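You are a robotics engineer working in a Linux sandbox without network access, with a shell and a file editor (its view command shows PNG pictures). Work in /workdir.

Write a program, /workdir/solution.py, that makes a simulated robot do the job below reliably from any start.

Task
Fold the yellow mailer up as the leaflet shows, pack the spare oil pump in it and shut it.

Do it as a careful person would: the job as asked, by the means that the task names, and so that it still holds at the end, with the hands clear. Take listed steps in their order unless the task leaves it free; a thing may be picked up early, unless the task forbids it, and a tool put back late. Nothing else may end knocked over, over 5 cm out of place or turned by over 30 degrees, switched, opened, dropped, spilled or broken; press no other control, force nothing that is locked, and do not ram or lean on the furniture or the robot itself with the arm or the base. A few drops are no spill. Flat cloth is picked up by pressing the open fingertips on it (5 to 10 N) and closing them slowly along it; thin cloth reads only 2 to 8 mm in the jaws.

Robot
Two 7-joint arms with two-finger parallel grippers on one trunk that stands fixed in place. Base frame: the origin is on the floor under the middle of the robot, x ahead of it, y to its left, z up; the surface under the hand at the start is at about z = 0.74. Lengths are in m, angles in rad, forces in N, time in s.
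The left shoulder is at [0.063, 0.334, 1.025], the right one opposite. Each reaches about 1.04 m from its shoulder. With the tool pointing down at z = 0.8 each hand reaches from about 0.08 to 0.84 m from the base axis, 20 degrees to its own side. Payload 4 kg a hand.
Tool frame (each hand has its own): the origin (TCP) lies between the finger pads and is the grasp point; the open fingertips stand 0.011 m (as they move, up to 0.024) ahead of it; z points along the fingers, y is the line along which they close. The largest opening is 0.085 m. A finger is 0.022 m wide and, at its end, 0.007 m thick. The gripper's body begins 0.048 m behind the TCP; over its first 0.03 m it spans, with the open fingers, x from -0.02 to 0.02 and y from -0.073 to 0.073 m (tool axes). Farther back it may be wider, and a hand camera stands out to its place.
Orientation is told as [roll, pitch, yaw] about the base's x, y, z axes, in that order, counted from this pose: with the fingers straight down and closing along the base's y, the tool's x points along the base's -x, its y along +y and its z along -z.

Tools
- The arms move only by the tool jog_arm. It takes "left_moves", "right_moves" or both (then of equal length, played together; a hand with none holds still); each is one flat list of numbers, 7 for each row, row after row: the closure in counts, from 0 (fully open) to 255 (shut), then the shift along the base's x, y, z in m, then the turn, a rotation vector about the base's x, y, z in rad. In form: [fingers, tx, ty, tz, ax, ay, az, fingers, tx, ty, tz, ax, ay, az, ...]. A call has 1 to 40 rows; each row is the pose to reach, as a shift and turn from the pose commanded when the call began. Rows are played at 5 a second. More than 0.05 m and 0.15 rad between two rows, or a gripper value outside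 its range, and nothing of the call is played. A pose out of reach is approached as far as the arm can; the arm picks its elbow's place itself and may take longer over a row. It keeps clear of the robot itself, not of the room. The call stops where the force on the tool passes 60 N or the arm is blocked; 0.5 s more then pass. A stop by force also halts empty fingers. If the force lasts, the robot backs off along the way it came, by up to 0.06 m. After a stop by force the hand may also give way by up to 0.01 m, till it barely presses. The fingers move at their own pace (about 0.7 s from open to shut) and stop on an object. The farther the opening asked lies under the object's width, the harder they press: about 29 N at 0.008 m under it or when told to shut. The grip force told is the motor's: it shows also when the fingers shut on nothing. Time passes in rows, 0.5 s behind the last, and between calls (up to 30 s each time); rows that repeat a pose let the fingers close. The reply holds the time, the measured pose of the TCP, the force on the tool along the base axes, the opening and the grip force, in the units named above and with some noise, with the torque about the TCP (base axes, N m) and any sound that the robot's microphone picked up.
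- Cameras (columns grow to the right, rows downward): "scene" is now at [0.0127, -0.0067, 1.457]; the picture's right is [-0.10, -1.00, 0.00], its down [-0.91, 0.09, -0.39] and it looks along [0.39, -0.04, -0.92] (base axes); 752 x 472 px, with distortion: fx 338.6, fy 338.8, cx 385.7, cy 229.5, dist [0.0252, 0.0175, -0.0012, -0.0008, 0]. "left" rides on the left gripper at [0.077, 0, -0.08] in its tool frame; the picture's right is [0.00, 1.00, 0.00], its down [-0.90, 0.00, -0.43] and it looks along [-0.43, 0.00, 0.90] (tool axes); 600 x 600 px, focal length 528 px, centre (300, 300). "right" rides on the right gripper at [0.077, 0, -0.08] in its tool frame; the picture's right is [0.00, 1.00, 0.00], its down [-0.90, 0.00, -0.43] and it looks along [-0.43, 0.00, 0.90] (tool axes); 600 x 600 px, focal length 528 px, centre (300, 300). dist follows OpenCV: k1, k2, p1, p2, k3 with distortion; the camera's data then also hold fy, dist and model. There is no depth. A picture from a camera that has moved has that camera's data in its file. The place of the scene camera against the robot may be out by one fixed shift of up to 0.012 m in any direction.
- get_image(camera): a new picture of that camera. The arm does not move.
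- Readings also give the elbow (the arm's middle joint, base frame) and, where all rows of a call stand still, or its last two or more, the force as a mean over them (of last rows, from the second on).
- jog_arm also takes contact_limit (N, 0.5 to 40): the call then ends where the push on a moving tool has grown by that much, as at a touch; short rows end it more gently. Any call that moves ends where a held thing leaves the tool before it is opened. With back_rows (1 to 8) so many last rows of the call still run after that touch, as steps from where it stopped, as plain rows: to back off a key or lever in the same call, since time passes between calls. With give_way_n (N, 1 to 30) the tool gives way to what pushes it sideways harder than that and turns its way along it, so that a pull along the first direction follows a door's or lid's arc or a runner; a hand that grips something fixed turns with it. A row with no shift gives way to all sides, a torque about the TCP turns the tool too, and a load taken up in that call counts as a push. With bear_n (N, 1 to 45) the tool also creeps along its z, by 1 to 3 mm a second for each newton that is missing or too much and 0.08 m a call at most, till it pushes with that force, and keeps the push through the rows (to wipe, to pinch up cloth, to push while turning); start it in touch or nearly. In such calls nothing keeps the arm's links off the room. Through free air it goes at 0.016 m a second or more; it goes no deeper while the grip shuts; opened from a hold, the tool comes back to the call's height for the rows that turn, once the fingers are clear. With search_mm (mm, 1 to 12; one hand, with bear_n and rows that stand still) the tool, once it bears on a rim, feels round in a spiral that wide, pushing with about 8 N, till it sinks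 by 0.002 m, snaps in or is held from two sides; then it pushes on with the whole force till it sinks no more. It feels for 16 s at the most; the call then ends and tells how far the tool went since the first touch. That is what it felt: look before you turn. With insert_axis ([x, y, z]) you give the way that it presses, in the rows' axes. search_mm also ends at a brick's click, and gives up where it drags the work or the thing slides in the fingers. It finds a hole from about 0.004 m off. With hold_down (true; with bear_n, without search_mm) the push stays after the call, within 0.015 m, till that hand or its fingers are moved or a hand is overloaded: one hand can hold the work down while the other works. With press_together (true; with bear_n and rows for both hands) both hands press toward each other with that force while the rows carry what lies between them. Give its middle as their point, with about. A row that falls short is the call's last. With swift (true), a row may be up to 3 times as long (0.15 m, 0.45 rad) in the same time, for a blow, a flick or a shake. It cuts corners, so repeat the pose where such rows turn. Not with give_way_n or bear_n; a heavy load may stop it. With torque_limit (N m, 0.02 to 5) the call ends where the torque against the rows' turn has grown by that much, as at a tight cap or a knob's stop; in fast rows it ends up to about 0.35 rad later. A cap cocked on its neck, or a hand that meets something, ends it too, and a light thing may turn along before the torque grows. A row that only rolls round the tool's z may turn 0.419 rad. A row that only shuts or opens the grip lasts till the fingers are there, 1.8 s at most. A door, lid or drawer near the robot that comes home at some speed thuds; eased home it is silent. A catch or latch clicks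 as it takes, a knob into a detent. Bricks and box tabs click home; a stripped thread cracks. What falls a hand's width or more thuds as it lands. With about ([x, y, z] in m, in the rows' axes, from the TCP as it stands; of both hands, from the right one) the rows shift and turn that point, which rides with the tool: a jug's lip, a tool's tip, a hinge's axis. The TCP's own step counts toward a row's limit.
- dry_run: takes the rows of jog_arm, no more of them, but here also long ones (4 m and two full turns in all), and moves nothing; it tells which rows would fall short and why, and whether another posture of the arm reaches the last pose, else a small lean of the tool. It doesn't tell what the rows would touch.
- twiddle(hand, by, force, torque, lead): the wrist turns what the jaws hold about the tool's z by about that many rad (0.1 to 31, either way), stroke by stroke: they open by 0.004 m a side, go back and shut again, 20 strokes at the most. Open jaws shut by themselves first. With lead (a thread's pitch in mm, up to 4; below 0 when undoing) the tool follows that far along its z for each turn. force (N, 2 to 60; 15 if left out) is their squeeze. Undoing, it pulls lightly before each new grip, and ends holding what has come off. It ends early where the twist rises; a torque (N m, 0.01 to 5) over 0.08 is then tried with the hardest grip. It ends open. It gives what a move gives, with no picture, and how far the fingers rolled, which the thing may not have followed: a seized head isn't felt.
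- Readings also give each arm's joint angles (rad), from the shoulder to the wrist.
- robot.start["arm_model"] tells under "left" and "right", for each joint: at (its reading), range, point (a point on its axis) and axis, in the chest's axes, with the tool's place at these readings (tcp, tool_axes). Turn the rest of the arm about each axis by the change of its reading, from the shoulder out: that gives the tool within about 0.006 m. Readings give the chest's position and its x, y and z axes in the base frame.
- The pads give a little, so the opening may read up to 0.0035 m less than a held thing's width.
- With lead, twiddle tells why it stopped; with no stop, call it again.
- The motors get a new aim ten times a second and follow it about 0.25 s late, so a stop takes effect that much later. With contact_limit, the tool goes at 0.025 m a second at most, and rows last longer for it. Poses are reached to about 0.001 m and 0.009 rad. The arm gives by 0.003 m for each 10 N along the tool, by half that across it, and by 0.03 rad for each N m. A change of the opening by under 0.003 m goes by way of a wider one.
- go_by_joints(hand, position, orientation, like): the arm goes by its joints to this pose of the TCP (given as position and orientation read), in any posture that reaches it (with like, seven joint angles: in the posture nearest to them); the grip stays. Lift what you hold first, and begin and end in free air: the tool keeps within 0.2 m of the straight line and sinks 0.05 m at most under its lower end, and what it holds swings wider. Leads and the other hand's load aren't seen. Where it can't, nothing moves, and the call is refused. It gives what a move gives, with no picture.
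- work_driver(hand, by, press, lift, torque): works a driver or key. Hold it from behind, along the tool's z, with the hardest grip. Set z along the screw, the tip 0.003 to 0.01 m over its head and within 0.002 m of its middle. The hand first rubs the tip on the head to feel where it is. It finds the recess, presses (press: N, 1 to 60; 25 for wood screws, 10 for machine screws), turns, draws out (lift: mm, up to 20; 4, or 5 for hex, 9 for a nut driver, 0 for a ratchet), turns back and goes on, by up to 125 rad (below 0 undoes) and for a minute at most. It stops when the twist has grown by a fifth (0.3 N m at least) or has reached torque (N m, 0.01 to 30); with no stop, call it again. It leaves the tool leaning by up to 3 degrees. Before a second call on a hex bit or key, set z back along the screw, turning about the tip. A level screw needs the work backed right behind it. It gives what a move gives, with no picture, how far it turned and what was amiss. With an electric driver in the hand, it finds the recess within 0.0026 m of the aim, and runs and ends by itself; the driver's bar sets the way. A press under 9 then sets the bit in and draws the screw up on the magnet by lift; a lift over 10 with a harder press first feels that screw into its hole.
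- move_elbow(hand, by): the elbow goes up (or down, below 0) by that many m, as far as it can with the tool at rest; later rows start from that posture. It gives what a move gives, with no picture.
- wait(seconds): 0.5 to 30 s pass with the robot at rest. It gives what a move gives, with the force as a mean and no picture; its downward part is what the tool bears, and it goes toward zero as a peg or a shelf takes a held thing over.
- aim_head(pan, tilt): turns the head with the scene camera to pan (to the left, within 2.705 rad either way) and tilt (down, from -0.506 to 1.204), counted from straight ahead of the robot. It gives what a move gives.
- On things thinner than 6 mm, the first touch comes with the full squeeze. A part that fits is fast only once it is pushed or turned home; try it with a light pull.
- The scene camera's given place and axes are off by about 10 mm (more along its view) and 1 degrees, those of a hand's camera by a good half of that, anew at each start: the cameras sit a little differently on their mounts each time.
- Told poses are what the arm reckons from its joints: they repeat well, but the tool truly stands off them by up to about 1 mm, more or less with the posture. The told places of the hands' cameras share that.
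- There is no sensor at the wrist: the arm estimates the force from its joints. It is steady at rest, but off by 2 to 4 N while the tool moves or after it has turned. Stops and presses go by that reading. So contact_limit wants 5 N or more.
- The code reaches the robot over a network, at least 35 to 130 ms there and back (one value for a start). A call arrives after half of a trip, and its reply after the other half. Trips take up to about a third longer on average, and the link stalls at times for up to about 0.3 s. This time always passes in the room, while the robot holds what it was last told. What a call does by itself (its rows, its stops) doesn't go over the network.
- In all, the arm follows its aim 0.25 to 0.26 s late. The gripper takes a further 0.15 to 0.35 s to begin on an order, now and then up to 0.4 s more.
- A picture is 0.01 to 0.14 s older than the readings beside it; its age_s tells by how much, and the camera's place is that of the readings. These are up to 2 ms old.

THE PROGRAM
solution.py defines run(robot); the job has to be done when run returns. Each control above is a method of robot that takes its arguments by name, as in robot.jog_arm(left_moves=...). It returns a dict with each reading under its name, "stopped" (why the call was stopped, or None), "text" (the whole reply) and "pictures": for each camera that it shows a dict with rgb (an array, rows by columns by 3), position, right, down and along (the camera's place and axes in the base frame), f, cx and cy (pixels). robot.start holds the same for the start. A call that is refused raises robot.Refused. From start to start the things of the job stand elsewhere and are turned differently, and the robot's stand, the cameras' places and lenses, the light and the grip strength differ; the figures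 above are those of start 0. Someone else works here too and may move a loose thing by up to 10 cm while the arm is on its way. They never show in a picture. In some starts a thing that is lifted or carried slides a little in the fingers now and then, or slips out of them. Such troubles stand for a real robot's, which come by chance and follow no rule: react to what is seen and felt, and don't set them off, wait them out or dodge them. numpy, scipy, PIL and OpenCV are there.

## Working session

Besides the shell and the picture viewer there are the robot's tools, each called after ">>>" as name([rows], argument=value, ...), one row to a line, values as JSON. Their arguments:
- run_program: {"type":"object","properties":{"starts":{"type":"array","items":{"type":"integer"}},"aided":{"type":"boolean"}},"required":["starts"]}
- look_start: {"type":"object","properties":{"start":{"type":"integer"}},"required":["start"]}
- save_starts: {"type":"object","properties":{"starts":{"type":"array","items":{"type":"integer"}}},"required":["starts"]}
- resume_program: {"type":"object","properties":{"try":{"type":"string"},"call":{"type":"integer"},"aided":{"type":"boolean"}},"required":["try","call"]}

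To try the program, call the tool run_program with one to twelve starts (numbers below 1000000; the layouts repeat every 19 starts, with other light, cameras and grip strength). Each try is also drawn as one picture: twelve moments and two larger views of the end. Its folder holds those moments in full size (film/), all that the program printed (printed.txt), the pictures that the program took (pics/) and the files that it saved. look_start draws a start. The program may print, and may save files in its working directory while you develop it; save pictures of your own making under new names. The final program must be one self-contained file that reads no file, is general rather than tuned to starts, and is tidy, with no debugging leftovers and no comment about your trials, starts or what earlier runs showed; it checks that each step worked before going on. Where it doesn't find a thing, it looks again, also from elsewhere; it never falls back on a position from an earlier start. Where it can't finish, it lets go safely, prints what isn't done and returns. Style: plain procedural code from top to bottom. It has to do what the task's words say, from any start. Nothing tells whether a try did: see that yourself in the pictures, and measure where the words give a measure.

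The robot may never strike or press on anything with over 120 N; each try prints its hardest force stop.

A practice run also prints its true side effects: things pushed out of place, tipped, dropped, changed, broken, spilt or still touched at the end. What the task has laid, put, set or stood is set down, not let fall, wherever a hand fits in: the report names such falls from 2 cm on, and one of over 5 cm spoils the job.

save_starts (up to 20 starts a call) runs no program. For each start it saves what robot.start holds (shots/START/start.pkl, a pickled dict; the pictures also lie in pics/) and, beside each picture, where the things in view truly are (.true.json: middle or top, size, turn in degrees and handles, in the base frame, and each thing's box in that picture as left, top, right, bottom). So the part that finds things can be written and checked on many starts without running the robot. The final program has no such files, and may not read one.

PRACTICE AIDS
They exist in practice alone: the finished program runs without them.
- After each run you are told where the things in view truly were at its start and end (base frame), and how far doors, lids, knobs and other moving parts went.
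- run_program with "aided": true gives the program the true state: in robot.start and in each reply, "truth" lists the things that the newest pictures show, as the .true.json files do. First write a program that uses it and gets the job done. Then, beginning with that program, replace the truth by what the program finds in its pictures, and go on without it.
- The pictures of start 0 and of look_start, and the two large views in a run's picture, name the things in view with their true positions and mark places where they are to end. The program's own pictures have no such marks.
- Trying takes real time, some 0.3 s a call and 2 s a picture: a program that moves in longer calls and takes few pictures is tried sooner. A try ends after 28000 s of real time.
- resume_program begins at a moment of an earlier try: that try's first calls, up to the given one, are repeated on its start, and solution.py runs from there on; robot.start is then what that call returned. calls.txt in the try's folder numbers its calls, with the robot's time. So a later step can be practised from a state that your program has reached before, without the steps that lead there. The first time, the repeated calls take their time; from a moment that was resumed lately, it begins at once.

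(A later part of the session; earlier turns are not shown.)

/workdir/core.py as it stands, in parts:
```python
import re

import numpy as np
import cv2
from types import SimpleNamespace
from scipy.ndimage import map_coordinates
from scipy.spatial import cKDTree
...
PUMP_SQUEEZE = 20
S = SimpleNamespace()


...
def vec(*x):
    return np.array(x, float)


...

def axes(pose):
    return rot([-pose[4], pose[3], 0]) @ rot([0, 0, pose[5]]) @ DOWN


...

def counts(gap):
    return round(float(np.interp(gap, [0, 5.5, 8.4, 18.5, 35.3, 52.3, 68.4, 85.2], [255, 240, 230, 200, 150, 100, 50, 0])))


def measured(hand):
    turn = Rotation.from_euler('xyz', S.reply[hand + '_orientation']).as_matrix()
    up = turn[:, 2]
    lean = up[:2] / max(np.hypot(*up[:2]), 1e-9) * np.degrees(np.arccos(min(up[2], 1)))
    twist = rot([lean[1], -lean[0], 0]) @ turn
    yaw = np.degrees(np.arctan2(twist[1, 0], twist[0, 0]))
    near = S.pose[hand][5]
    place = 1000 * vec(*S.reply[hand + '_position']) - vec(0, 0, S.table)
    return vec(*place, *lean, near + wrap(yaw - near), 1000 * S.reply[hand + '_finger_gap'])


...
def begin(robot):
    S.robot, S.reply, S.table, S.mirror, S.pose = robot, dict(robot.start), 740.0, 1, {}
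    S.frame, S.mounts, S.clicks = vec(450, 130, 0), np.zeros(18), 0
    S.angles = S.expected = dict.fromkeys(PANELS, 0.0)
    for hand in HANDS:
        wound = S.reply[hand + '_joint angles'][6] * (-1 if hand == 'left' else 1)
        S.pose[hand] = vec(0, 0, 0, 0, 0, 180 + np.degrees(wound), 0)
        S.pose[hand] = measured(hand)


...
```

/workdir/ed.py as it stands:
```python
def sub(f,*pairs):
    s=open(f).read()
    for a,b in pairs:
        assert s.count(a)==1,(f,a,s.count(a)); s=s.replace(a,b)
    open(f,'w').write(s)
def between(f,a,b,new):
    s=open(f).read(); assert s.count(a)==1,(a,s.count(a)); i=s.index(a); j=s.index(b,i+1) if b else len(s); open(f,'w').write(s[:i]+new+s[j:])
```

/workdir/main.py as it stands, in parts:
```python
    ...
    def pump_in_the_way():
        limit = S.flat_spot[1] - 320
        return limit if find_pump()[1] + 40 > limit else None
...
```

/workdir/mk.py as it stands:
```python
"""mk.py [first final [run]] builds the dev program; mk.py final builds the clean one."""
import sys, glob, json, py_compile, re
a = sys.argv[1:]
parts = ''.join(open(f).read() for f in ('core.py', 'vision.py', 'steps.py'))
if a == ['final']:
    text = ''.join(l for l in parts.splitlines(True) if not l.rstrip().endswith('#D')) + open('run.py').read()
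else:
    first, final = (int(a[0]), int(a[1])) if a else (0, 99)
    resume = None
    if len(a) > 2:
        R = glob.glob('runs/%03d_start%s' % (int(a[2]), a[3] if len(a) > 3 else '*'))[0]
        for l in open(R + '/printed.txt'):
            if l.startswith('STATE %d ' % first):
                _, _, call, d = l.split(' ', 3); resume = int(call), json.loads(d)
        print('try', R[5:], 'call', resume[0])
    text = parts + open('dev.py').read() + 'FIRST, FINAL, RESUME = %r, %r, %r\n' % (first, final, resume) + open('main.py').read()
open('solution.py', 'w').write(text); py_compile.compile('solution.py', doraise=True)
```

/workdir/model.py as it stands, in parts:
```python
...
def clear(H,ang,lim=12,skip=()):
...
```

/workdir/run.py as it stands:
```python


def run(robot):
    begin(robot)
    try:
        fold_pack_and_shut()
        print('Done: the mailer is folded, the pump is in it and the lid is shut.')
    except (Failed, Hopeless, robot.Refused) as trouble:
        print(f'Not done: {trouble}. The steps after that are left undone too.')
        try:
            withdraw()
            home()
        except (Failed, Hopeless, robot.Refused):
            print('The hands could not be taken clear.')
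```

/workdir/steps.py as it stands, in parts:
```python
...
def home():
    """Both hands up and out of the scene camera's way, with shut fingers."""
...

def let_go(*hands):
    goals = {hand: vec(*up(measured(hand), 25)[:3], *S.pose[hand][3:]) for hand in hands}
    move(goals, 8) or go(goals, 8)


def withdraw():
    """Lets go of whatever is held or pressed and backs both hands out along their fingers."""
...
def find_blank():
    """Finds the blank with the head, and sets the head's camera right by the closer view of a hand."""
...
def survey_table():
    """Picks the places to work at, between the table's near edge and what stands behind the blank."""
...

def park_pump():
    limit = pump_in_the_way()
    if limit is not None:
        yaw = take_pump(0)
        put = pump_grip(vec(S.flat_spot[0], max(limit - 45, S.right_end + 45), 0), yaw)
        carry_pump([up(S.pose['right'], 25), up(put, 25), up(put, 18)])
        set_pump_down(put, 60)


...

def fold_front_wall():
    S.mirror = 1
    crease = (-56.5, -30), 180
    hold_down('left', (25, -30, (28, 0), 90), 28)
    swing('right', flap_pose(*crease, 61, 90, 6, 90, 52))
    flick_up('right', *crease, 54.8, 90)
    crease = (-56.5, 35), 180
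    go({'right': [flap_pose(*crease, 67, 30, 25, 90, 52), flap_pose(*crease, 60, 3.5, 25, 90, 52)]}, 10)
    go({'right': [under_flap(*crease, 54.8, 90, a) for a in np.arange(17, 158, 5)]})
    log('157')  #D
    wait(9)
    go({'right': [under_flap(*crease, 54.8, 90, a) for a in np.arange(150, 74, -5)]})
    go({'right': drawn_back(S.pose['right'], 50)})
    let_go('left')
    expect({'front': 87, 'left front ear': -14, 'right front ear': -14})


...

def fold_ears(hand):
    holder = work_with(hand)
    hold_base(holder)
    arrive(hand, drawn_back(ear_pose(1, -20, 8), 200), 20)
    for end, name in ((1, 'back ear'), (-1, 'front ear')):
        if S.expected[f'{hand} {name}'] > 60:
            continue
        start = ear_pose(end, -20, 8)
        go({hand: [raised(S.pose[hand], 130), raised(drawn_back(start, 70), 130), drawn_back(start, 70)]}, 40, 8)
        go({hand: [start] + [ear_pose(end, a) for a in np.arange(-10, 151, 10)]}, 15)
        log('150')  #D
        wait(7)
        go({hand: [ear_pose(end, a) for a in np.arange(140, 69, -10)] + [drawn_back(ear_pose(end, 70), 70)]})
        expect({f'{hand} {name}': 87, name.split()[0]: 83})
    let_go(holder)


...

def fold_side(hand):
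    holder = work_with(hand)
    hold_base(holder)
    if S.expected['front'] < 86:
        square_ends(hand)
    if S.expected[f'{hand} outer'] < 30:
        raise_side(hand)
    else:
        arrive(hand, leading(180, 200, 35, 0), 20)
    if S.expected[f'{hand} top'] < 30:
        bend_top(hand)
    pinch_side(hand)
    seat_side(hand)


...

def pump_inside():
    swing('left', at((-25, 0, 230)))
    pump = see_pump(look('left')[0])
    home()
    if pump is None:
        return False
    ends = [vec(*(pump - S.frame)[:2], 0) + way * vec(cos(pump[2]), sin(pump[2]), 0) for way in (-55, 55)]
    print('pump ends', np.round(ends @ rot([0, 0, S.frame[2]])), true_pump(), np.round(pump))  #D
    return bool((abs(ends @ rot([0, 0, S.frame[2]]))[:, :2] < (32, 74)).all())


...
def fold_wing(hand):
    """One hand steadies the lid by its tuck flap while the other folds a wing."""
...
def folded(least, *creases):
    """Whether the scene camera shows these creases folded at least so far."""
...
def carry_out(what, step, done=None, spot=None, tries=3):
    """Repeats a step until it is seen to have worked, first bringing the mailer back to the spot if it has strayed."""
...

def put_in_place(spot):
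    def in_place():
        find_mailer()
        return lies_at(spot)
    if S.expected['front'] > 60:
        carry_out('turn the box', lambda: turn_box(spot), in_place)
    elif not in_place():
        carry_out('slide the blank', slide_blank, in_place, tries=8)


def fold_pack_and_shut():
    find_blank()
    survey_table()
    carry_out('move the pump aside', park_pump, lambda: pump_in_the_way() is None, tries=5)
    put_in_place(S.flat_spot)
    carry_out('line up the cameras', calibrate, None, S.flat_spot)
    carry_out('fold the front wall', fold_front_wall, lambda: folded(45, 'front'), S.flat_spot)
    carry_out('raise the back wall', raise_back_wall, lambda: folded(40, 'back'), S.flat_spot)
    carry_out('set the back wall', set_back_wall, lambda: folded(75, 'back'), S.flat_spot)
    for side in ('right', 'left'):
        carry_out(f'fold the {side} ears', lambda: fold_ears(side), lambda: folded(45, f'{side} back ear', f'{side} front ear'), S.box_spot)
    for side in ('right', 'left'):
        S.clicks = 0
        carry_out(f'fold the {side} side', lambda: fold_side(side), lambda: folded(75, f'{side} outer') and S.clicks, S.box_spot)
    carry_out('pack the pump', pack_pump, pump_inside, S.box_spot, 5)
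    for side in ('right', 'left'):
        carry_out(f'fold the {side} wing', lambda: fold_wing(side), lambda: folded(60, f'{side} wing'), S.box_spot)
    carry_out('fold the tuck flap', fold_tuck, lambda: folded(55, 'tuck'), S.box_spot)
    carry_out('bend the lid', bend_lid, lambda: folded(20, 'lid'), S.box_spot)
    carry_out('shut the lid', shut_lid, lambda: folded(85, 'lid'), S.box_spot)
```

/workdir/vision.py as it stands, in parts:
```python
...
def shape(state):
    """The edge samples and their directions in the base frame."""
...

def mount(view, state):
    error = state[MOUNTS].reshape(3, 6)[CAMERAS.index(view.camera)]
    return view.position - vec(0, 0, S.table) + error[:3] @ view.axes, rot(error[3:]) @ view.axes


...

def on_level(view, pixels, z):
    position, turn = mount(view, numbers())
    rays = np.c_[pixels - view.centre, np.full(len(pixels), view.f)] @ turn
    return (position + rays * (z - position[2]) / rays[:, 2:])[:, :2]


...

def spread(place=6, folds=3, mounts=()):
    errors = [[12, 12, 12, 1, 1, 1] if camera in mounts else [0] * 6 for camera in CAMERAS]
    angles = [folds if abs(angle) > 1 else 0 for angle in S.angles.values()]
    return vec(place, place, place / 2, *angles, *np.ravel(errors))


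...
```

>>> run_program(starts=[20,94,30,63], aided=true)

```text
start 20: the program crashed; ended at 151 s after 100 calls; force stops 0; side effects: none; picture: runs/073_start20/film.png
truly, at the start (base frame, m): yellow mailer middle [0.426, 0.239, 0.741], turned -169.0 degrees; spare oil pump middle [0.368, -0.03, 0.757], turned -62.0 degrees; yellow mailer inside top [0.427, 0.235, 0.743], turned -169.0 degrees; yellow mailer right lid wing middle [0.364, 0.055, 0.741], turned to 0.0 degrees (shut 90.0, open 0.0); yellow mailer lid middle [0.459, 0.076, 0.741], turned to -0.0 degrees (shut 90.0, open 0.0); yellow mailer tuck flap middle [0.474, -0.001, 0.741], turned to -0.0 degrees (shut 90.0, open 0.0); yellow mailer right back ear middle [0.335, 0.136, 0.741], turned to 0.0 degrees (shut 90.0, open 0.0); yellow mailer back wall middle [0.442, 0.156, 0.741], turned to -0.0 degrees (shut 90.0, open 0.0); yellow mailer left front ear middle [0.517, 0.342, 0.741], turned to -0.0 degrees (shut 90.0, open 0.0); yellow mailer left lid wing middle [0.554, 0.094, 0.741], turned to 0.0 degrees (shut 90.0, open 0.0); yellow mailer front wall middle [0.409, 0.321, 0.741], turned to 0.0 degrees (shut 90.0, open 0.0); yellow mailer right outer wall middle [0.312, 0.216, 0.741], turned to -0.0 degrees (shut 90.0, open 0.0); yellow mailer right wall top middle [0.282, 0.21, 0.741], turned to -0.0 degrees (shut 90.0, open 0.0); yellow mailer right inner wall middle [0.252, 0.204, 0.741], turned to -0.0 degrees (shut 90.0, open 0.0); yellow mailer left back ear middle [0.55, 0.179, 0.741], turned to 0.0 degrees (shut 90.0, open 0.0); yellow mailer left outer wall middle [0.54, 0.262, 0.741], turned to -0.0 degrees (shut 90.0, open 0.0)
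truly, at the end (base frame, m): yellow mailer middle [0.426, 0.239, 0.741], turned -169.0 degrees; spare oil pump middle [0.461, -0.234, 0.757], turned 0.0 degrees; yellow mailer inside top [0.427, 0.236, 0.743], turned -169.0 degrees; yellow mailer front wall middle [0.41, 0.321, 0.741], turned to 0.0 degrees (shut 90.0, open 0.0); yellow mailer left front ear middle [0.517, 0.342, 0.741], turned to -0.0 degrees (shut 90.0, open 0.0); yellow mailer right front ear middle [0.302, 0.299, 0.741], turned to -0.0 degrees (shut 90.0, open 0.0); yellow mailer left outer wall middle [0.54, 0.262, 0.741], turned to 0.0 degrees (shut 90.0, open 0.0); yellow mailer left wall top middle [0.57, 0.268, 0.742], turned to -0.0 degrees (shut 90.0, open 0.0); yellow mailer left inner wall middle [0.6, 0.274, 0.742], turned to -0.0 degrees (shut 90.0, open 0.0); yellow mailer right outer wall middle [0.312, 0.217, 0.741], turned to -0.0 degrees (shut 90.0, open 0.0); yellow mailer tuck flap middle [0.475, -0.001, 0.741], turned to -0.0 degrees (shut 90.0, open 0.0); yellow mailer back wall middle [0.443, 0.157, 0.741], turned to -0.0 degrees (shut 90.0, open 0.0); yellow mailer right wall top middle [0.282, 0.21, 0.741], turned to -0.0 degrees (shut 90.0, open 0.0); yellow mailer left back ear middle [0.55, 0.18, 0.741], turned to 0.0 degrees (shut 90.0, open 0.0); yellow mailer right inner wall middle [0.252, 0.204, 0.741], turned to -0.0 degrees (shut 90.0, open 0.0); yellow mailer right back ear middle [0.335, 0.137, 0.741], turned to 0.0 degrees (shut 90.0, open 0.0)
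truly, parts that move: yellow mailer right lid wing turns from 90 (shut) to 0 (open) degrees: 0 at the start, 0 to 0 on the way, 0 at the end; yellow mailer lid turns from 90 (shut) to 0 (open) degrees: -0 at the start, -0 to -0 on the way, -0 at the end; yellow mailer tuck flap turns from 90 (shut) to 0 (open) degrees: -0 at the start, -0 to -0 on the way, -0 at the end; yellow mailer right back ear turns from 90 (shut) to 0 (open) degrees: 0 at the start, 0 to 0 on the way, 0 at the end; yellow mailer back wall turns from 90 (shut) to 0 (open) degrees: -0 at the start, -0 to -0 on the way, -0 at the end; yellow mailer left front ear turns from 90 (shut) to 0 (open) degrees: -0 at the start, -0 to -0 on the way, -0 at the end; yellow mailer left lid wing turns from 90 (shut) to 0 (open) degrees: 0 at the start, 0 to 0 on the way, 0 at the end; yellow mailer front wall turns from 90 (shut) to 0 (open) degrees: 0 at the start, 0 to 0 on the way, 0 at the end
manded pose now l
 down 0.6 #41 t=78  | d [7.9, -8.8, 0.6]  | L [0, 3, -1] R [-1, 0, -2] r gap 34.1 f 23
 end      #45 t=85  | d [7.9, -8.8, 0.6]  | L [0, 2, -3] R [-1, 0, 0]
== move the pump aside  #46 t=85
pump [ 467. -225.    0.] [ 451. -233.  180.] ([461, -234, 757], 0.0, 0)
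pump [ 451. -233.   -0.] [ 450. -234.  179.] ([461, -234, 757], 0.0, 0)
pump [ 450. -234.   -1.] [ 451. -234.  179.] ([461, -234, 757], 0.0, 0)
   STOPPED #59 stopped in row 6 (right hand): the force on the tool changed by as much as was asked; the commanded pose now l
 down 0.4 #59 t=101  | d [7.9, -8.8, 0.6]  | L [0, 3, -2] R [-1, 1, -3] r gap 34.1 f 22
 end      #63 t=107  | d [7.9, -8.8, 0.6]  | L [0, 3, -2] R [0, 1, 0]
== move the pump aside  #64 t=107
pump [ 467. -225.    0.] [ 450. -233.  180.] ([460, -234, 757], 0.0, 0)
pump [ 450. -233.   -0.] [ 450. -234.  180.] ([460, -234, 757], 0.0, 0)
pump [ 450. -234.   -0.] [ 450. -234.  180.] ([460, -234, 757], 0.0, 0)
   STOPPED #77 stopped in row 6 (right hand): the force on the tool changed by as much as was asked; the commanded pose now l
 down 0.6 #77 t=122  | d [7.9, -8.8, 0.6]  | L [0, 2, -3] R [0, -1, -2] r gap 34.1 f 23
 end      #81 t=129  | d [7.9, -8.8, 0.6]  | L [0, 1, -2] R [0, 1, 0]
== move the pump aside  #82 t=129
pump [ 467. -225.    0.] [ 449. -234.  179.] ([460, -235, 757], 0.0, 0)
pump [ 449. -234.   -1.] [ 450. -234.  179.] ([460, -235, 757], 0.0, 0)
pump [ 450. -234.   -1.] [ 450. -234.  180.] ([460, -235, 757], 0.0, 0)
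   STOPPED #95 stopped in row 6 (right hand): the force on the tool changed by as much as was asked; the commanded pose now l
 down 0.8 #95 t=144  | d [7.9, -8.8, 0.6]  | L [1, 3, -3] R [0, -1, -2] r gap 34.1 f 22
 end      #99 t=151  | d [7.9, -8.8, 0.6]  | L [-1, 3, -3] R [-1, -1, 0]
Traceback (most recent call last):
  File "solution.py", line 1387, in run
    carry_out('move the pump aside', park_pump, lambda: pump_in_the_way() is None, tries=5)
    ~~~~~~~~~^^^^^^^^^^^^^^^^^^^^^^^^^^^^^^^^^^^^^^^^^^^^^^^^^^^^^^^^^^^^^^^^^^^^^^^^^^^^^^
  File "solution.py", line 1340, in g
    if DEPTH[0]: return f(*a, **k)
                        ~^^^^^^^^^
  File "solution.py", line 1237, in carry_out
    raise Hopeless(f'could not {what}')
<run_path>.Hopeless: could not move the pump aside

start 94: the program ran to its end; ended at 1282 s after 616 calls; force stops 2, the hardest at 60 N; side effects: none; picture: runs/073_start94/film.png
truly, at the start (base frame, m): yellow mailer middle [0.402, 0.063, 0.741], turned -52.0 degrees; spare oil pump middle [0.415, -0.179, 0.757], turned 158.0 degrees; yellow mailer inside top [0.405, 0.066, 0.743], turned -52.0 degrees; yellow mailer right inner wall middle [0.511, -0.076, 0.741], turned to 0.0 degrees (shut 90.0, open 0.0); yellow mailer right wall top middle [0.492, -0.052, 0.741], turned to 0.0 degrees (shut 90.0, open 0.0); yellow mailer right front ear middle [0.404, -0.074, 0.741], turned to -0.0 degrees (shut 90.0, open 0.0); yellow mailer right outer wall middle [0.473, -0.028, 0.741], turned to -0.0 degrees (shut 90.0, open 0.0); yellow mailer right back ear middle [0.534, 0.028, 0.741], turned to 0.0 degrees (shut 90.0, open 0.0); yellow mailer left lid wing middle [0.474, 0.243, 0.741], turned to 0.0 degrees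 (shut 90.0, open 0.0); yellow mailer lid middle [0.533, 0.166, 0.741], turned to -0.0 degrees (shut 90.0, open 0.0); yellow mailer left back ear middle [0.399, 0.201, 0.741], turned to 0.0 degrees (shut 90.0, open 0.0); mailer leaflet middle [0.736, 0.034, 0.873], turned -97.0 degrees; yellow mailer tuck flap middle [0.595, 0.215, 0.741], turned to -0.0 degrees (shut 90.0, open 0.0); yellow mailer back wall middle [0.468, 0.115, 0.741], turned to -0.0 degrees (shut 90.0, open 0.0); yellow mailer front wall middle [0.336, 0.012, 0.741], turned to 0.0 degrees (shut 90.0, open 0.0); yellow mailer right lid wing middle [0.593, 0.091, 0.741], turned to 0.0 degrees (shut 90.0, open 0.0)
truly, at the end (base frame, m): yellow mailer middle [0.4, 0.159, 0.742], turned 90.0 degrees; spare oil pump middle [0.405, -0.235, 0.757], turned 180.0 degrees; yellow mailer inside top [0.396, 0.159, 0.743], turned 90.0 degrees; yellow mailer right inner wall middle [0.399, 0.336, 0.742], turned to 0.0 degrees (shut 90.0, open 0.0); yellow mailer right wall top middle [0.399, 0.306, 0.742], turned to -0.0 degrees (shut 90.0, open 0.0); yellow mailer right outer wall middle [0.399, 0.275, 0.742], turned to 0.1 degrees (shut 90.0, open 0.0); yellow mailer right front ear middle [0.482, 0.269, 0.742], turned to 1.1 degrees (shut 90.0, open 0.0); yellow mailer right back ear middle [0.317, 0.269, 0.742], turned to 1.1 degrees (shut 90.0, open 0.0); yellow mailer left inner wall middle [0.4, -0.018, 0.742], turned to -0.0 degrees (shut 90.0, open 0.0); yellow mailer left wall top middle [0.4, 0.012, 0.742], turned to -0.0 degrees (shut 90.0, open 0.0); yellow mailer front wall middle [0.483, 0.159, 0.742], turned to 0.2 degrees (shut 90.0, open 0.0); yellow mailer right lid wing middle [0.232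, 0.256, 0.742], turned to 1.2 degrees (shut 90.0, open 0.0); yellow mailer left outer wall middle [0.4, 0.043, 0.742], turned to 0.1 degrees (shut 90.0, open 0.0); yellow mailer back wall middle [0.315, 0.159, 0.741], turned to -0.0 degrees (shut 90.0, open 0.0); yellow mailer left front ear middle [0.482, 0.049, 0.742], turned to 0.9 degrees (shut 90.0, open 0.0); yellow mailer left back ear middle [0.317, 0.049, 0.742], turned to 0.4 degrees (shut 90.0, open 0.0)
truly, parts that move: yellow mailer right inner wall turns from 90 (shut) to 0 (open) degrees: 0 at the start, -0.1 to 0.1 on the way, 0 at the end; yellow mailer right wall top turns from 90 (shut) to 0 (open) degrees: 0 at the start, -0.1 to 0.3 on the way, -0 at the end; yellow mailer right front ear turns from 90 (shut) to 0 (open) degrees: -0 at the start, -0 to 1.1 on the way, 1.1 at the end; yellow mailer right outer wall turns from 90 (shut) to 0 (open) degrees: -0 at the start, -0 to 0.8 on the way, 0.1 at the end; yellow mailer right back ear turns from 90 (shut) to 0 (open) degrees: 0 at the start, 0 to 1.4 on the way, 1.1 at the end; yellow mailer left lid wing turns from 90 (shut) to 0 (open) degrees: 0 at the start, 0 to 1.4 on the way, 1.3 at the end; yellow mailer lid turns from 90 (shut) to 0 (open) degrees: -0 at the start, -0 to 0.4 on the way, 0 at the end; yellow mailer left back ear turns from 90 (shut) to 0 (open) degrees: 0 at the start, 0 to 1.4 on the way, 0.4 at the end

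start 30: the program ran to its end; ended at 1266 s after 597 calls; force stops 0; side effects: none; picture: runs/073_start30/film.png
truly, at the start (base frame, m): yellow mailer middle [0.475, 0.185, 0.741], turned -62.0 degrees; spare oil pump middle [0.549, -0.187, 0.757], turned 76.0 degrees; yellow mailer inside top [0.478, 0.187, 0.743], turned -62.0 degrees; yellow mailer left lid wing middle [0.578, 0.349, 0.741], turned to 0.0 degrees (shut 90.0, open 0.0); yellow mailer lid middle [0.622, 0.262, 0.741], turned to -0.0 degrees (shut 90.0, open 0.0); yellow mailer left back ear middle [0.497, 0.321, 0.741], turned to 0.0 degrees (shut 90.0, open 0.0); yellow mailer back wall middle [0.549, 0.224, 0.741], turned to -0.0 degrees (shut 90.0, open 0.0); yellow mailer tuck flap middle [0.692, 0.299, 0.741], turned to -0.0 degrees (shut 90.0, open 0.0); yellow mailer right inner wall middle [0.557, 0.028, 0.741], turned to 0.0 degrees (shut 90.0, open 0.0); yellow mailer left outer wall middle [0.421, 0.288, 0.741], turned to -0.0 degrees (shut 90.0, open 0.0); yellow mailer right wall top middle [0.543, 0.055, 0.741], turned to 0.0 degrees (shut 90.0, open 0.0); yellow mailer left wall top middle [0.407, 0.315, 0.741], turned to 0.0 degrees (shut 90.0, open 0.0); yellow mailer right lid wing middle [0.668, 0.177, 0.741], turned to 0.0 degrees (shut 90.0, open 0.0); yellow mailer right front ear middle [0.453, 0.05, 0.741], turned to -0.0 degrees (shut 90.0, open 0.0); yellow mailer right outer wall middle [0.529, 0.082, 0.741], turned to -0.0 degrees (shut 90.0, open 0.0); yellow mailer left inner wall middle [0.393, 0.342, 0.741], turned to 0.0 degrees (shut 90.0, open 0.0)
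truly, at the end (base frame, m): yellow mailer middle [0.476, 0.176, 0.742], turned -63.0 degrees; spare oil pump middle [0.455, -0.235, 0.757], turned 0.0 degrees; yellow mailer inside top [0.48, 0.178, 0.743], turned -63.0 degrees; yellow mailer left inner wall middle [0.397, 0.334, 0.742], turned to 0.0 degrees (shut 90.0, open 0.0); yellow mailer left wall top middle [0.41, 0.307, 0.742], turned to 0.1 degrees (shut 90.0, open 0.0); yellow mailer left back ear middle [0.501, 0.311, 0.742], turned to 0.1 degrees (shut 90.0, open 0.0); yellow mailer left outer wall middle [0.424, 0.28, 0.742], turned to 0.0 degrees (shut 90.0, open 0.0); yellow mailer left lid wing middle [0.583, 0.338, 0.742], turned to 1.2 degrees (shut 90.0, open 0.0); yellow mailer left front ear middle [0.353, 0.237, 0.742], turned to 0.1 degrees (shut 90.0, open 0.0); yellow mailer back wall middle [0.552, 0.214, 0.742], turned to -0.0 degrees (shut 90.0, open 0.0); yellow mailer lid middle [0.625, 0.251, 0.742], turned to -0.0 degrees (shut 90.0, open 0.0); yellow mailer right front ear middle [0.452, 0.041, 0.742], turned to 1.0 degrees (shut 90.0, open 0.0); yellow mailer front wall middle [0.402, 0.138, 0.742], turned to 0.7 degrees (shut 90.0, open 0.0); yellow mailer right inner wall middle [0.556, 0.018, 0.742], turned to 0.1 degrees (shut 90.0, open 0.0); yellow mailer right wall top middle [0.542, 0.045, 0.742], turned to 0.9 degrees (shut 90.0, open 0.0); yellow mailer tuck flap middle [0.695, 0.286, 0.741], turned to 0.0 degrees (shut 90.0, open 0.0)
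truly, parts that move: yellow mailer left lid wing turns from 90 (shut) to 0 (open) degrees: 0 at the start, 0 to 1.4 on the way, 1.2 at the end; yellow mailer lid turns from 90 (shut) to 0 (open) degrees: -0 at the start, -0 to 0.2 on the way, -0 at the end; yellow mailer left back ear turns from 90 (shut) to 0 (open) degrees: 0 at the start, 0 to 1.4 on the way, 0.1 at the end; yellow mailer back wall turns from 90 (shut) to 0 (open) degrees: -0 at the start, -0.1 to -0 on the way, -0 at the end; yellow mailer tuck flap turns from 90 (shut) to 0 (open) degrees: -0 at the start, -0 to -0 on the way, 0 at the end; yellow mailer right inner wall turns from 90 (shut) to 0 (open) degrees: 0 at the start, 0 to 0.1 on the way, 0.1 at the end; yellow mailer left outer wall turns from 90 (shut) to 0 (open) degrees: -0 at the start, -0 to 0.6 on the way, 0 at the end; yellow mailer right wall top turns from 90 (shut) to 0 (open) degrees: 0 at the start, -0.1 to 1.2 on the way, 0.9 at the end

start 63: the program ran to its end; ended at 1223 s after 594 calls; force stops 1, the hardest at 60 N; side effects: none; picture: runs/073_start63/film.png
truly, at the start (base frame, m): yellow mailer middle [0.491, 0.228, 0.741], turned 173.0 degrees; spare oil pump middle [0.417, -0.182, 0.757], turned 114.0 degrees; yellow mailer inside top [0.491, 0.224, 0.743], turned 173.0 degrees; yellow mailer front wall middle [0.501, 0.311, 0.741], turned to 0.0 degrees (shut 90.0, open 0.0); yellow mailer left front ear middle [0.61, 0.297, 0.741], turned to -0.0 degrees (shut 90.0, open 0.0); yellow mailer right front ear middle [0.392, 0.323, 0.741], turned to -0.0 degrees (shut 90.0, open 0.0); yellow mailer left outer wall middle [0.606, 0.214, 0.741], turned to -0.0 degrees (shut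 90.0, open 0.0); yellow mailer left wall top middle [0.637, 0.211, 0.741], turned to 0.0 degrees (shut 90.0, open 0.0); yellow mailer right outer wall middle [0.376, 0.242, 0.741], turned to -0.0 degrees (shut 90.0, open 0.0); yellow mailer tuck flap middle [0.462, -0.015, 0.741], turned to -0.0 degrees (shut 90.0, open 0.0); yellow mailer left inner wall middle [0.667, 0.207, 0.741], turned to 0.0 degrees (shut 90.0, open 0.0); yellow mailer right wall top middle [0.345, 0.245, 0.741], turned to 0.0 degrees (shut 90.0, open 0.0); yellow mailer back wall middle [0.481, 0.144, 0.741], turned to -0.0 degrees (shut 90.0, open 0.0); yellow mailer left back ear middle [0.59, 0.133, 0.741], turned to 0.0 degrees (shut 90.0, open 0.0); yellow mailer right inner wall middle [0.315, 0.249, 0.741], turned to 0.0 degrees (shut 90.0, open 0.0); yellow mailer lid middle [0.472, 0.063, 0.741], turned to -0.0 degrees (shut 90.0, open 0.0)
truly, at the end (base frame, m): yellow mailer middle [0.462, 0.143, 0.742], turned 163.0 degrees; spare oil pump middle [0.454, -0.236, 0.757], turned -180.0 degrees; yellow mailer inside top [0.461, 0.139, 0.743], turned 163.0 degrees; yellow mailer tuck flap middle [0.389, -0.091, 0.742], turned to 0.7 degrees (shut 90.0, open 0.0); yellow mailer right front ear middle [0.382, 0.255, 0.742], turned to 0.8 degrees (shut 90.0, open 0.0); yellow mailer front wall middle [0.487, 0.223, 0.742], turned to 0.0 degrees (shut 90.0, open 0.0); yellow mailer left lid wing middle [0.504, -0.046, 0.742], turned to 1.2 degrees (shut 90.0, open 0.0); yellow mailer lid middle [0.412, -0.016, 0.741], turned to 0.0 degrees (shut 90.0, open 0.0); yellow mailer right outer wall middle [0.351, 0.178, 0.742], turned to 0.1 degrees (shut 90.0, open 0.0); yellow mailer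 right wall top middle [0.322, 0.187, 0.742], turned to 0.3 degrees (shut 90.0, open 0.0); yellow mailer right inner wall middle [0.293, 0.196, 0.742], turned to 0.0 degrees (shut 90.0, open 0.0); yellow mailer right lid wing middle [0.319, 0.012, 0.742], turned to 1.3 degrees (shut 90.0, open 0.0); yellow mailer left front ear middle [0.591, 0.189, 0.742], turned to 0.9 degrees (shut 90.0, open 0.0); yellow mailer left back ear middle [0.542, 0.031, 0.742], turned to 1.0 degrees (shut 90.0, open 0.0); yellow mailer back wall middle [0.437, 0.063, 0.742], turned to -0.0 degrees (shut 90.0, open 0.0); yellow mailer right back ear middle [0.333, 0.097, 0.742], turned to 1.2 degrees (shut 90.0, open 0.0)
truly, parts that move: yellow mailer front wall turns from 90 (shut) to 0 (open) degrees: 0 at the start, 0 to 0.6 on the way, 0 at the end; yellow mailer left front ear turns from 90 (shut) to 0 (open) degrees: -0 at the start, -0 to 1.2 on the way, 0.9 at the end; yellow mailer right front ear turns from 90 (shut) to 0 (open) degrees: -0 at the start, -0 to 1.1 on the way, 0.8 at the end; yellow mailer left outer wall turns from 90 (shut) to 0 (open) degrees: -0 at the start, -0 to 0.6 on the way, 0 at the end; yellow mailer left wall top turns from 90 (shut) to 0 (open) degrees: 0 at the start, 0 to 0.7 on the way, 0.3 at the end; yellow mailer right outer wall turns from 90 (shut) to 0 (open) degrees: -0 at the start, -0 to 0.6 on the way, 0.1 at the end; yellow mailer tuck flap turns from 90 (shut) to 0 (open) degrees: -0 at the start, -0 to 0.8 on the way, 0.7 at the end; yellow mailer left inner wall turns from 90 (shut) to 0 (open) degrees: 0 at the start, 0 to 0 on the way, -0 at the end
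```

```bash
cd /workdir; for d in runs/073_*; do echo $d $(grep -c '^OK' $d/printed.txt); grep -A1 -E '^STOP ' $d/printed.txt | cut -c1-260; done
```

```text
runs/073_start20 0
runs/073_start30 45
runs/073_start63 44
STOP tips [[-27, -80, 4], [89, 70, 4]] {'left': [0, -2, 1], 'right': [-1, 0, 0]} head 213 {}
stopped in row 18 (left hand): the force on the tool passed its limit at 60 N (the readings are from after the stop); the commanded pose is now the measured one
runs/073_start94 43
STOP tips [[100, -46, 3], [-54, 62, 4]] {'left': [6, -4, -4], 'right': [1, -1, 2]} head 95 {}
stopped in row 32 (left hand): the force on the tool passed its limit at 60 N (the readings are from after the stop); the commanded pose is now the measured one
--
STOP tips [[-47, -67, 4], [89, 66, 4]] {'left': [7, -2, -3], 'right': [1, 1, 1]} head 240 {}
stopped in row 7 (right hand): the force on the tool passed its limit at 60 N (the readings are from after the stop); the commanded pose is now the measured one
```

```bash
cd /workdir; : > main.py; python3 - <<'EOF'
from ed import *
sub('core.py', ("import re\n\nimport numpy as np\nimport cv2\nfrom types import SimpleNamespace\n",
'''"""Folds the yellow mailer in the leaflet's order, packs the spare oil pump in it and shuts it.

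Lengths are in mm and angles in degrees, in the base frame, with heights counted from the table.
Card springs back, so each crease is bent well past its goal and held there for some seconds.
The mailer is tracked by fitting a model of its panels to its outline in the pictures.
"""
import re
from types import SimpleNamespace

import cv2
import numpy as np
'''),
 ("S = SimpleNamespace()\n", "S = SimpleNamespace()  # the robot, its commanded poses and what is known of the mailer and the room\n"),
 ("S.frame, S.mounts, S.clicks = vec(450, 130, 0), np.zeros(18), 0", "S.frame, S.mounts, S.clicks = np.zeros(3), np.zeros(18), 0"),
 ("def counts(gap):\n", 'def counts(gap):\n    """The gripper command for an opening."""\n'),
 ("def measured(hand):\n", 'def measured(hand):\n    """The pose that the newest readings give."""\n'),
 ("def axes(pose):\n", 'def axes(pose):\n    """The tool\'s axes, as columns."""\n'),
)
sub('vision.py',
 ("def mount(view, state):\n", 'def mount(view, state):\n    """The camera\'s place and axes, put right by its mounting errors."""\n'),
 ("def on_level(view, pixels, z):\n", 'def on_level(view, pixels, z):\n    """Where the rays through these pixels meet the level z."""\n'),
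 ("def spread(place=6, folds=3, mounts=()):\n", 'def spread(place=6, folds=3, mounts=()):\n    """How unsure each number of the state is; those with 0 are left as they are."""\n'),
)
sub('steps.py',
 ("def fold_front_wall():\n", 'def fold_front_wall():\n    """Flicks the front wall up, gets a pad under it and carries it far past upright."""\n'),
 ("def fold_ears(hand):\n", 'def fold_ears(hand):\n    """Sweeps both ears of this side into the box while the other hand holds the base down."""\n'),
 ("def fold_side(hand):\n", 'def fold_side(hand):\n    """Rolls a side over its ears and locks it, going on from where an earlier attempt left it."""\n'),
 ("def pump_inside():\n", 'def pump_inside():\n    """Whether the left hand\'s camera sees both ends of the pump within the walls."""\n'),
 ("def park_pump():\n", 'def park_pump():\n    """Lays the pump farther to the right if it is in the way of the folding."""\n'),
 ("def let_go(*hands):\n", 'def let_go(*hands):\n    """Lifts pressing fingertips off the card."""\n'),
 ("def put_in_place(spot):\n", 'def put_in_place(spot):\n    """Brings the mailer to the spot: by a wall once it has one, else under the fingertips."""\n'),
)
between('steps.py', "def fold_pack_and_shut():", None, '''def lay_out():
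    find_blank()
    survey_table()
    carry_out('move the pump aside', park_pump, lambda: pump_in_the_way() is None, tries=5)
    put_in_place(S.flat_spot)
    carry_out('line up the cameras', calibrate, None, S.flat_spot)


def fold_box():
    carry_out('fold the front wall', fold_front_wall, lambda: folded(45, 'front'), S.flat_spot)
    carry_out('raise the back wall', raise_back_wall, lambda: folded(40, 'back'), S.flat_spot)
    carry_out('set the back wall', set_back_wall, lambda: folded(75, 'back'), S.flat_spot)
    for side in ('right', 'left'):
        ears = f'{side} back ear', f'{side} front ear'
        carry_out(f'fold the {side} ears', lambda: fold_ears(side), lambda: folded(45, *ears), S.box_spot)
    for side in ('right', 'left'):
        S.clicks = 0
        carry_out(f'fold the {side} side', lambda: fold_side(side), lambda: folded(75, f'{side} outer') and S.clicks, S.box_spot)


def fill_box():
    carry_out('pack the pump', pack_pump, pump_inside, S.box_spot, tries=5)


def shut_box():
    for side in ('right', 'left'):
        carry_out(f'fold the {side} wing', lambda: fold_wing(side), lambda: folded(60, f'{side} wing'), S.box_spot)
    carry_out('fold the tuck flap', fold_tuck, lambda: folded(55, 'tuck'), S.box_spot)
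    carry_out('bend the lid', bend_lid, lambda: folded(20, 'lid'), S.box_spot)
    carry_out('shut the lid', shut_lid, lambda: folded(85, 'lid'), S.box_spot)
''')
open('run.py', 'w').write('''

def give_up(trouble, undone):
    print(f'Stopped: {trouble}. Not done: {", ".join(undone)}.')
    try:
        withdraw()
        home()
    except (Failed, Hopeless, S.robot.Refused):
        print('The hands could not be taken clear.')


def run(robot):
    begin(robot)
    parts = {'laying out the blank': lay_out, 'folding the box': fold_box, 'packing the pump': fill_box, 'shutting the lid': shut_box}
    for k, part in enumerate(parts.values()):
        try:
            part()
        except (Failed, Hopeless, robot.Refused) as trouble:
            give_up(trouble, list(parts)[k:])
            return
    print('Done: the mailer is folded, the pump is in it and the lid is shut.')
''')
sub('dev.py', ("        fold_pack_and_shut()\n", "        lay_out(); fold_box(); fill_box(); shut_box()\n"))
EOF
python3 mk.py final; python3 -m pyflakes solution.py 2>&1 | head; wc solution.py; awk 'length>135' solution.py | cut -c1-60; grep -n -E "#D|truth|log\(|print\(" solution.py; python3 - <<'EOF'
import ast,re
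s=open('/workdir/solution.py').read(); t=ast.parse(s)
for n in t.body:
    if isinstance(n,(ast.FunctionDef,ast.ClassDef)) and len(re.findall(r'\b'+n.name+r'\b',s))<2: print('unused',n.name)
for a in set(re.findall(r'\bS\.(\w+)',s)): print(a, len(re.findall(r'\bS\.'+a+r'\b',s)), end='; ')
# unused locals/params
for f in ast.walk(t):
    if isinstance(f,ast.FunctionDef):
        st={x.id for x in ast.walk(f) if isinstance(x,ast.Name) and isinstance(x.ctx,ast.Store)}|{a.arg for a in f.args.args}
        ld={x.id for x in ast.walk(f) if isinstance(x,ast.Name) and isinstance(x.ctx,ast.Load)}
        if st-ld-{'_'}: print('\nunused local',f.name,st-ld)
EOF
```

```text
python3.13: No module named pyflakes
 1283  7461 56377 solution.py
    'tuck': ('lid', (220.5, 0), (0, -1), both_halves([(220.5
1213:            print(f'{what}: {trouble}')
1266:    print(f'Stopped: {trouble}. Not done: {", ".join(undone)}.')
1271:        print('The hands could not be taken clear.')
1283:    print('Done: the mailer is folded, the pump is in it and the lid is shut.')
unused run
mirror 16; mounts 6; expected 14; right_end 3; clicks 7; angles 12; behind 4; pose 39; robot 8; frame 45; table 7; flat_spot 13; box_spot 9; reply 13; 
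```

```bash
cd /workdir; ls v | head -40; ls runs/072_start58/pics | head -8; ls shots/*/pics | head -8
```

```text
a.png
b.png
m.png
m0.png
m12.png
m18.png
m6.png
000_left.json
000_left.png
000_right.json
000_right.png
000_scene.json
000_scene.png
007_scene.json
007_scene.png
shots/0/pics:
000_left.json
000_left.png
000_left.true.json
000_right.json
000_right.png
000_right.true.json
000_scene.json
```

```bash
cd /workdir; python3 - <<'EOF'
import glob, json, numpy as np, cv2
# find hand pictures that look most toward the leaflet
best=[]
for f in glob.glob('runs/0[0-7]*/pics/*_[lr]*.png')+glob.glob('runs/072*/film/*.png'):
    im=cv2.imread(f)
    if im is None or im.shape[0]!=600: continue
    s=cv2.resize(im,(60,60)).astype(int)
    cream=((s[...,2]>170)&(s[...,1]>160)&(s[...,0]>130)&(s[...,2]>s[...,0]+8)); yel=(s[...,2]>s[...,0]+70)
    best.append((min(cream.mean(),4*yel.mean()),f))
best.sort(reverse=True); print(best[:5])
im=cv2.imread('runs/072_start58/pics/007_scene.png'); cv2.imwrite('v/a.png',im)
EOF
```

```text
[(np.float64(0.5105555555555555), 'runs/003_start0/pics/011_left.png'), (np.float64(0.47638888888888886), 'runs/003_start0/pics/005_left.png'), (np.float64(0.38555555555555554), 'runs/003_start0/pics/007_left.png'), (np.float64(0.3333333333333333), 'runs/003_start0/pics/009_left.png'), (np.float64(0.2788888888888889), 'runs/003_start0/pics/014_left.png')]
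```

View /workdir/runs/003_start0/pics/011_left.png

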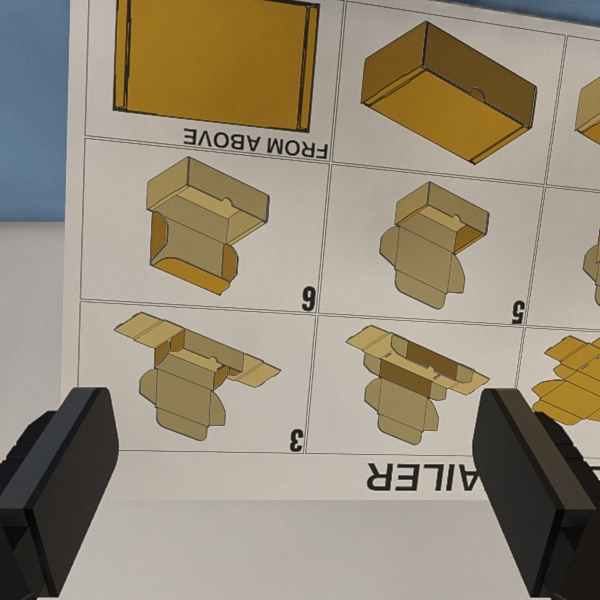

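View /workdir/runs/003_start0/pics/005_left.png

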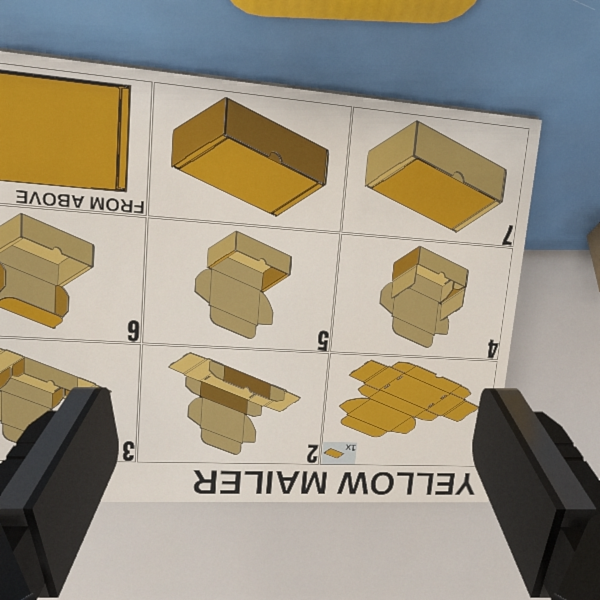

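```bash
cd /workdir; python3 mk.py final; mkdir -p bak/f; cp core.py vision.py steps.py run.py dev.py mk.py solution.py bak/f/; md5sum solution.py
```

```text
e448b6c69531af444810350f4bc2975b  solution.py
```

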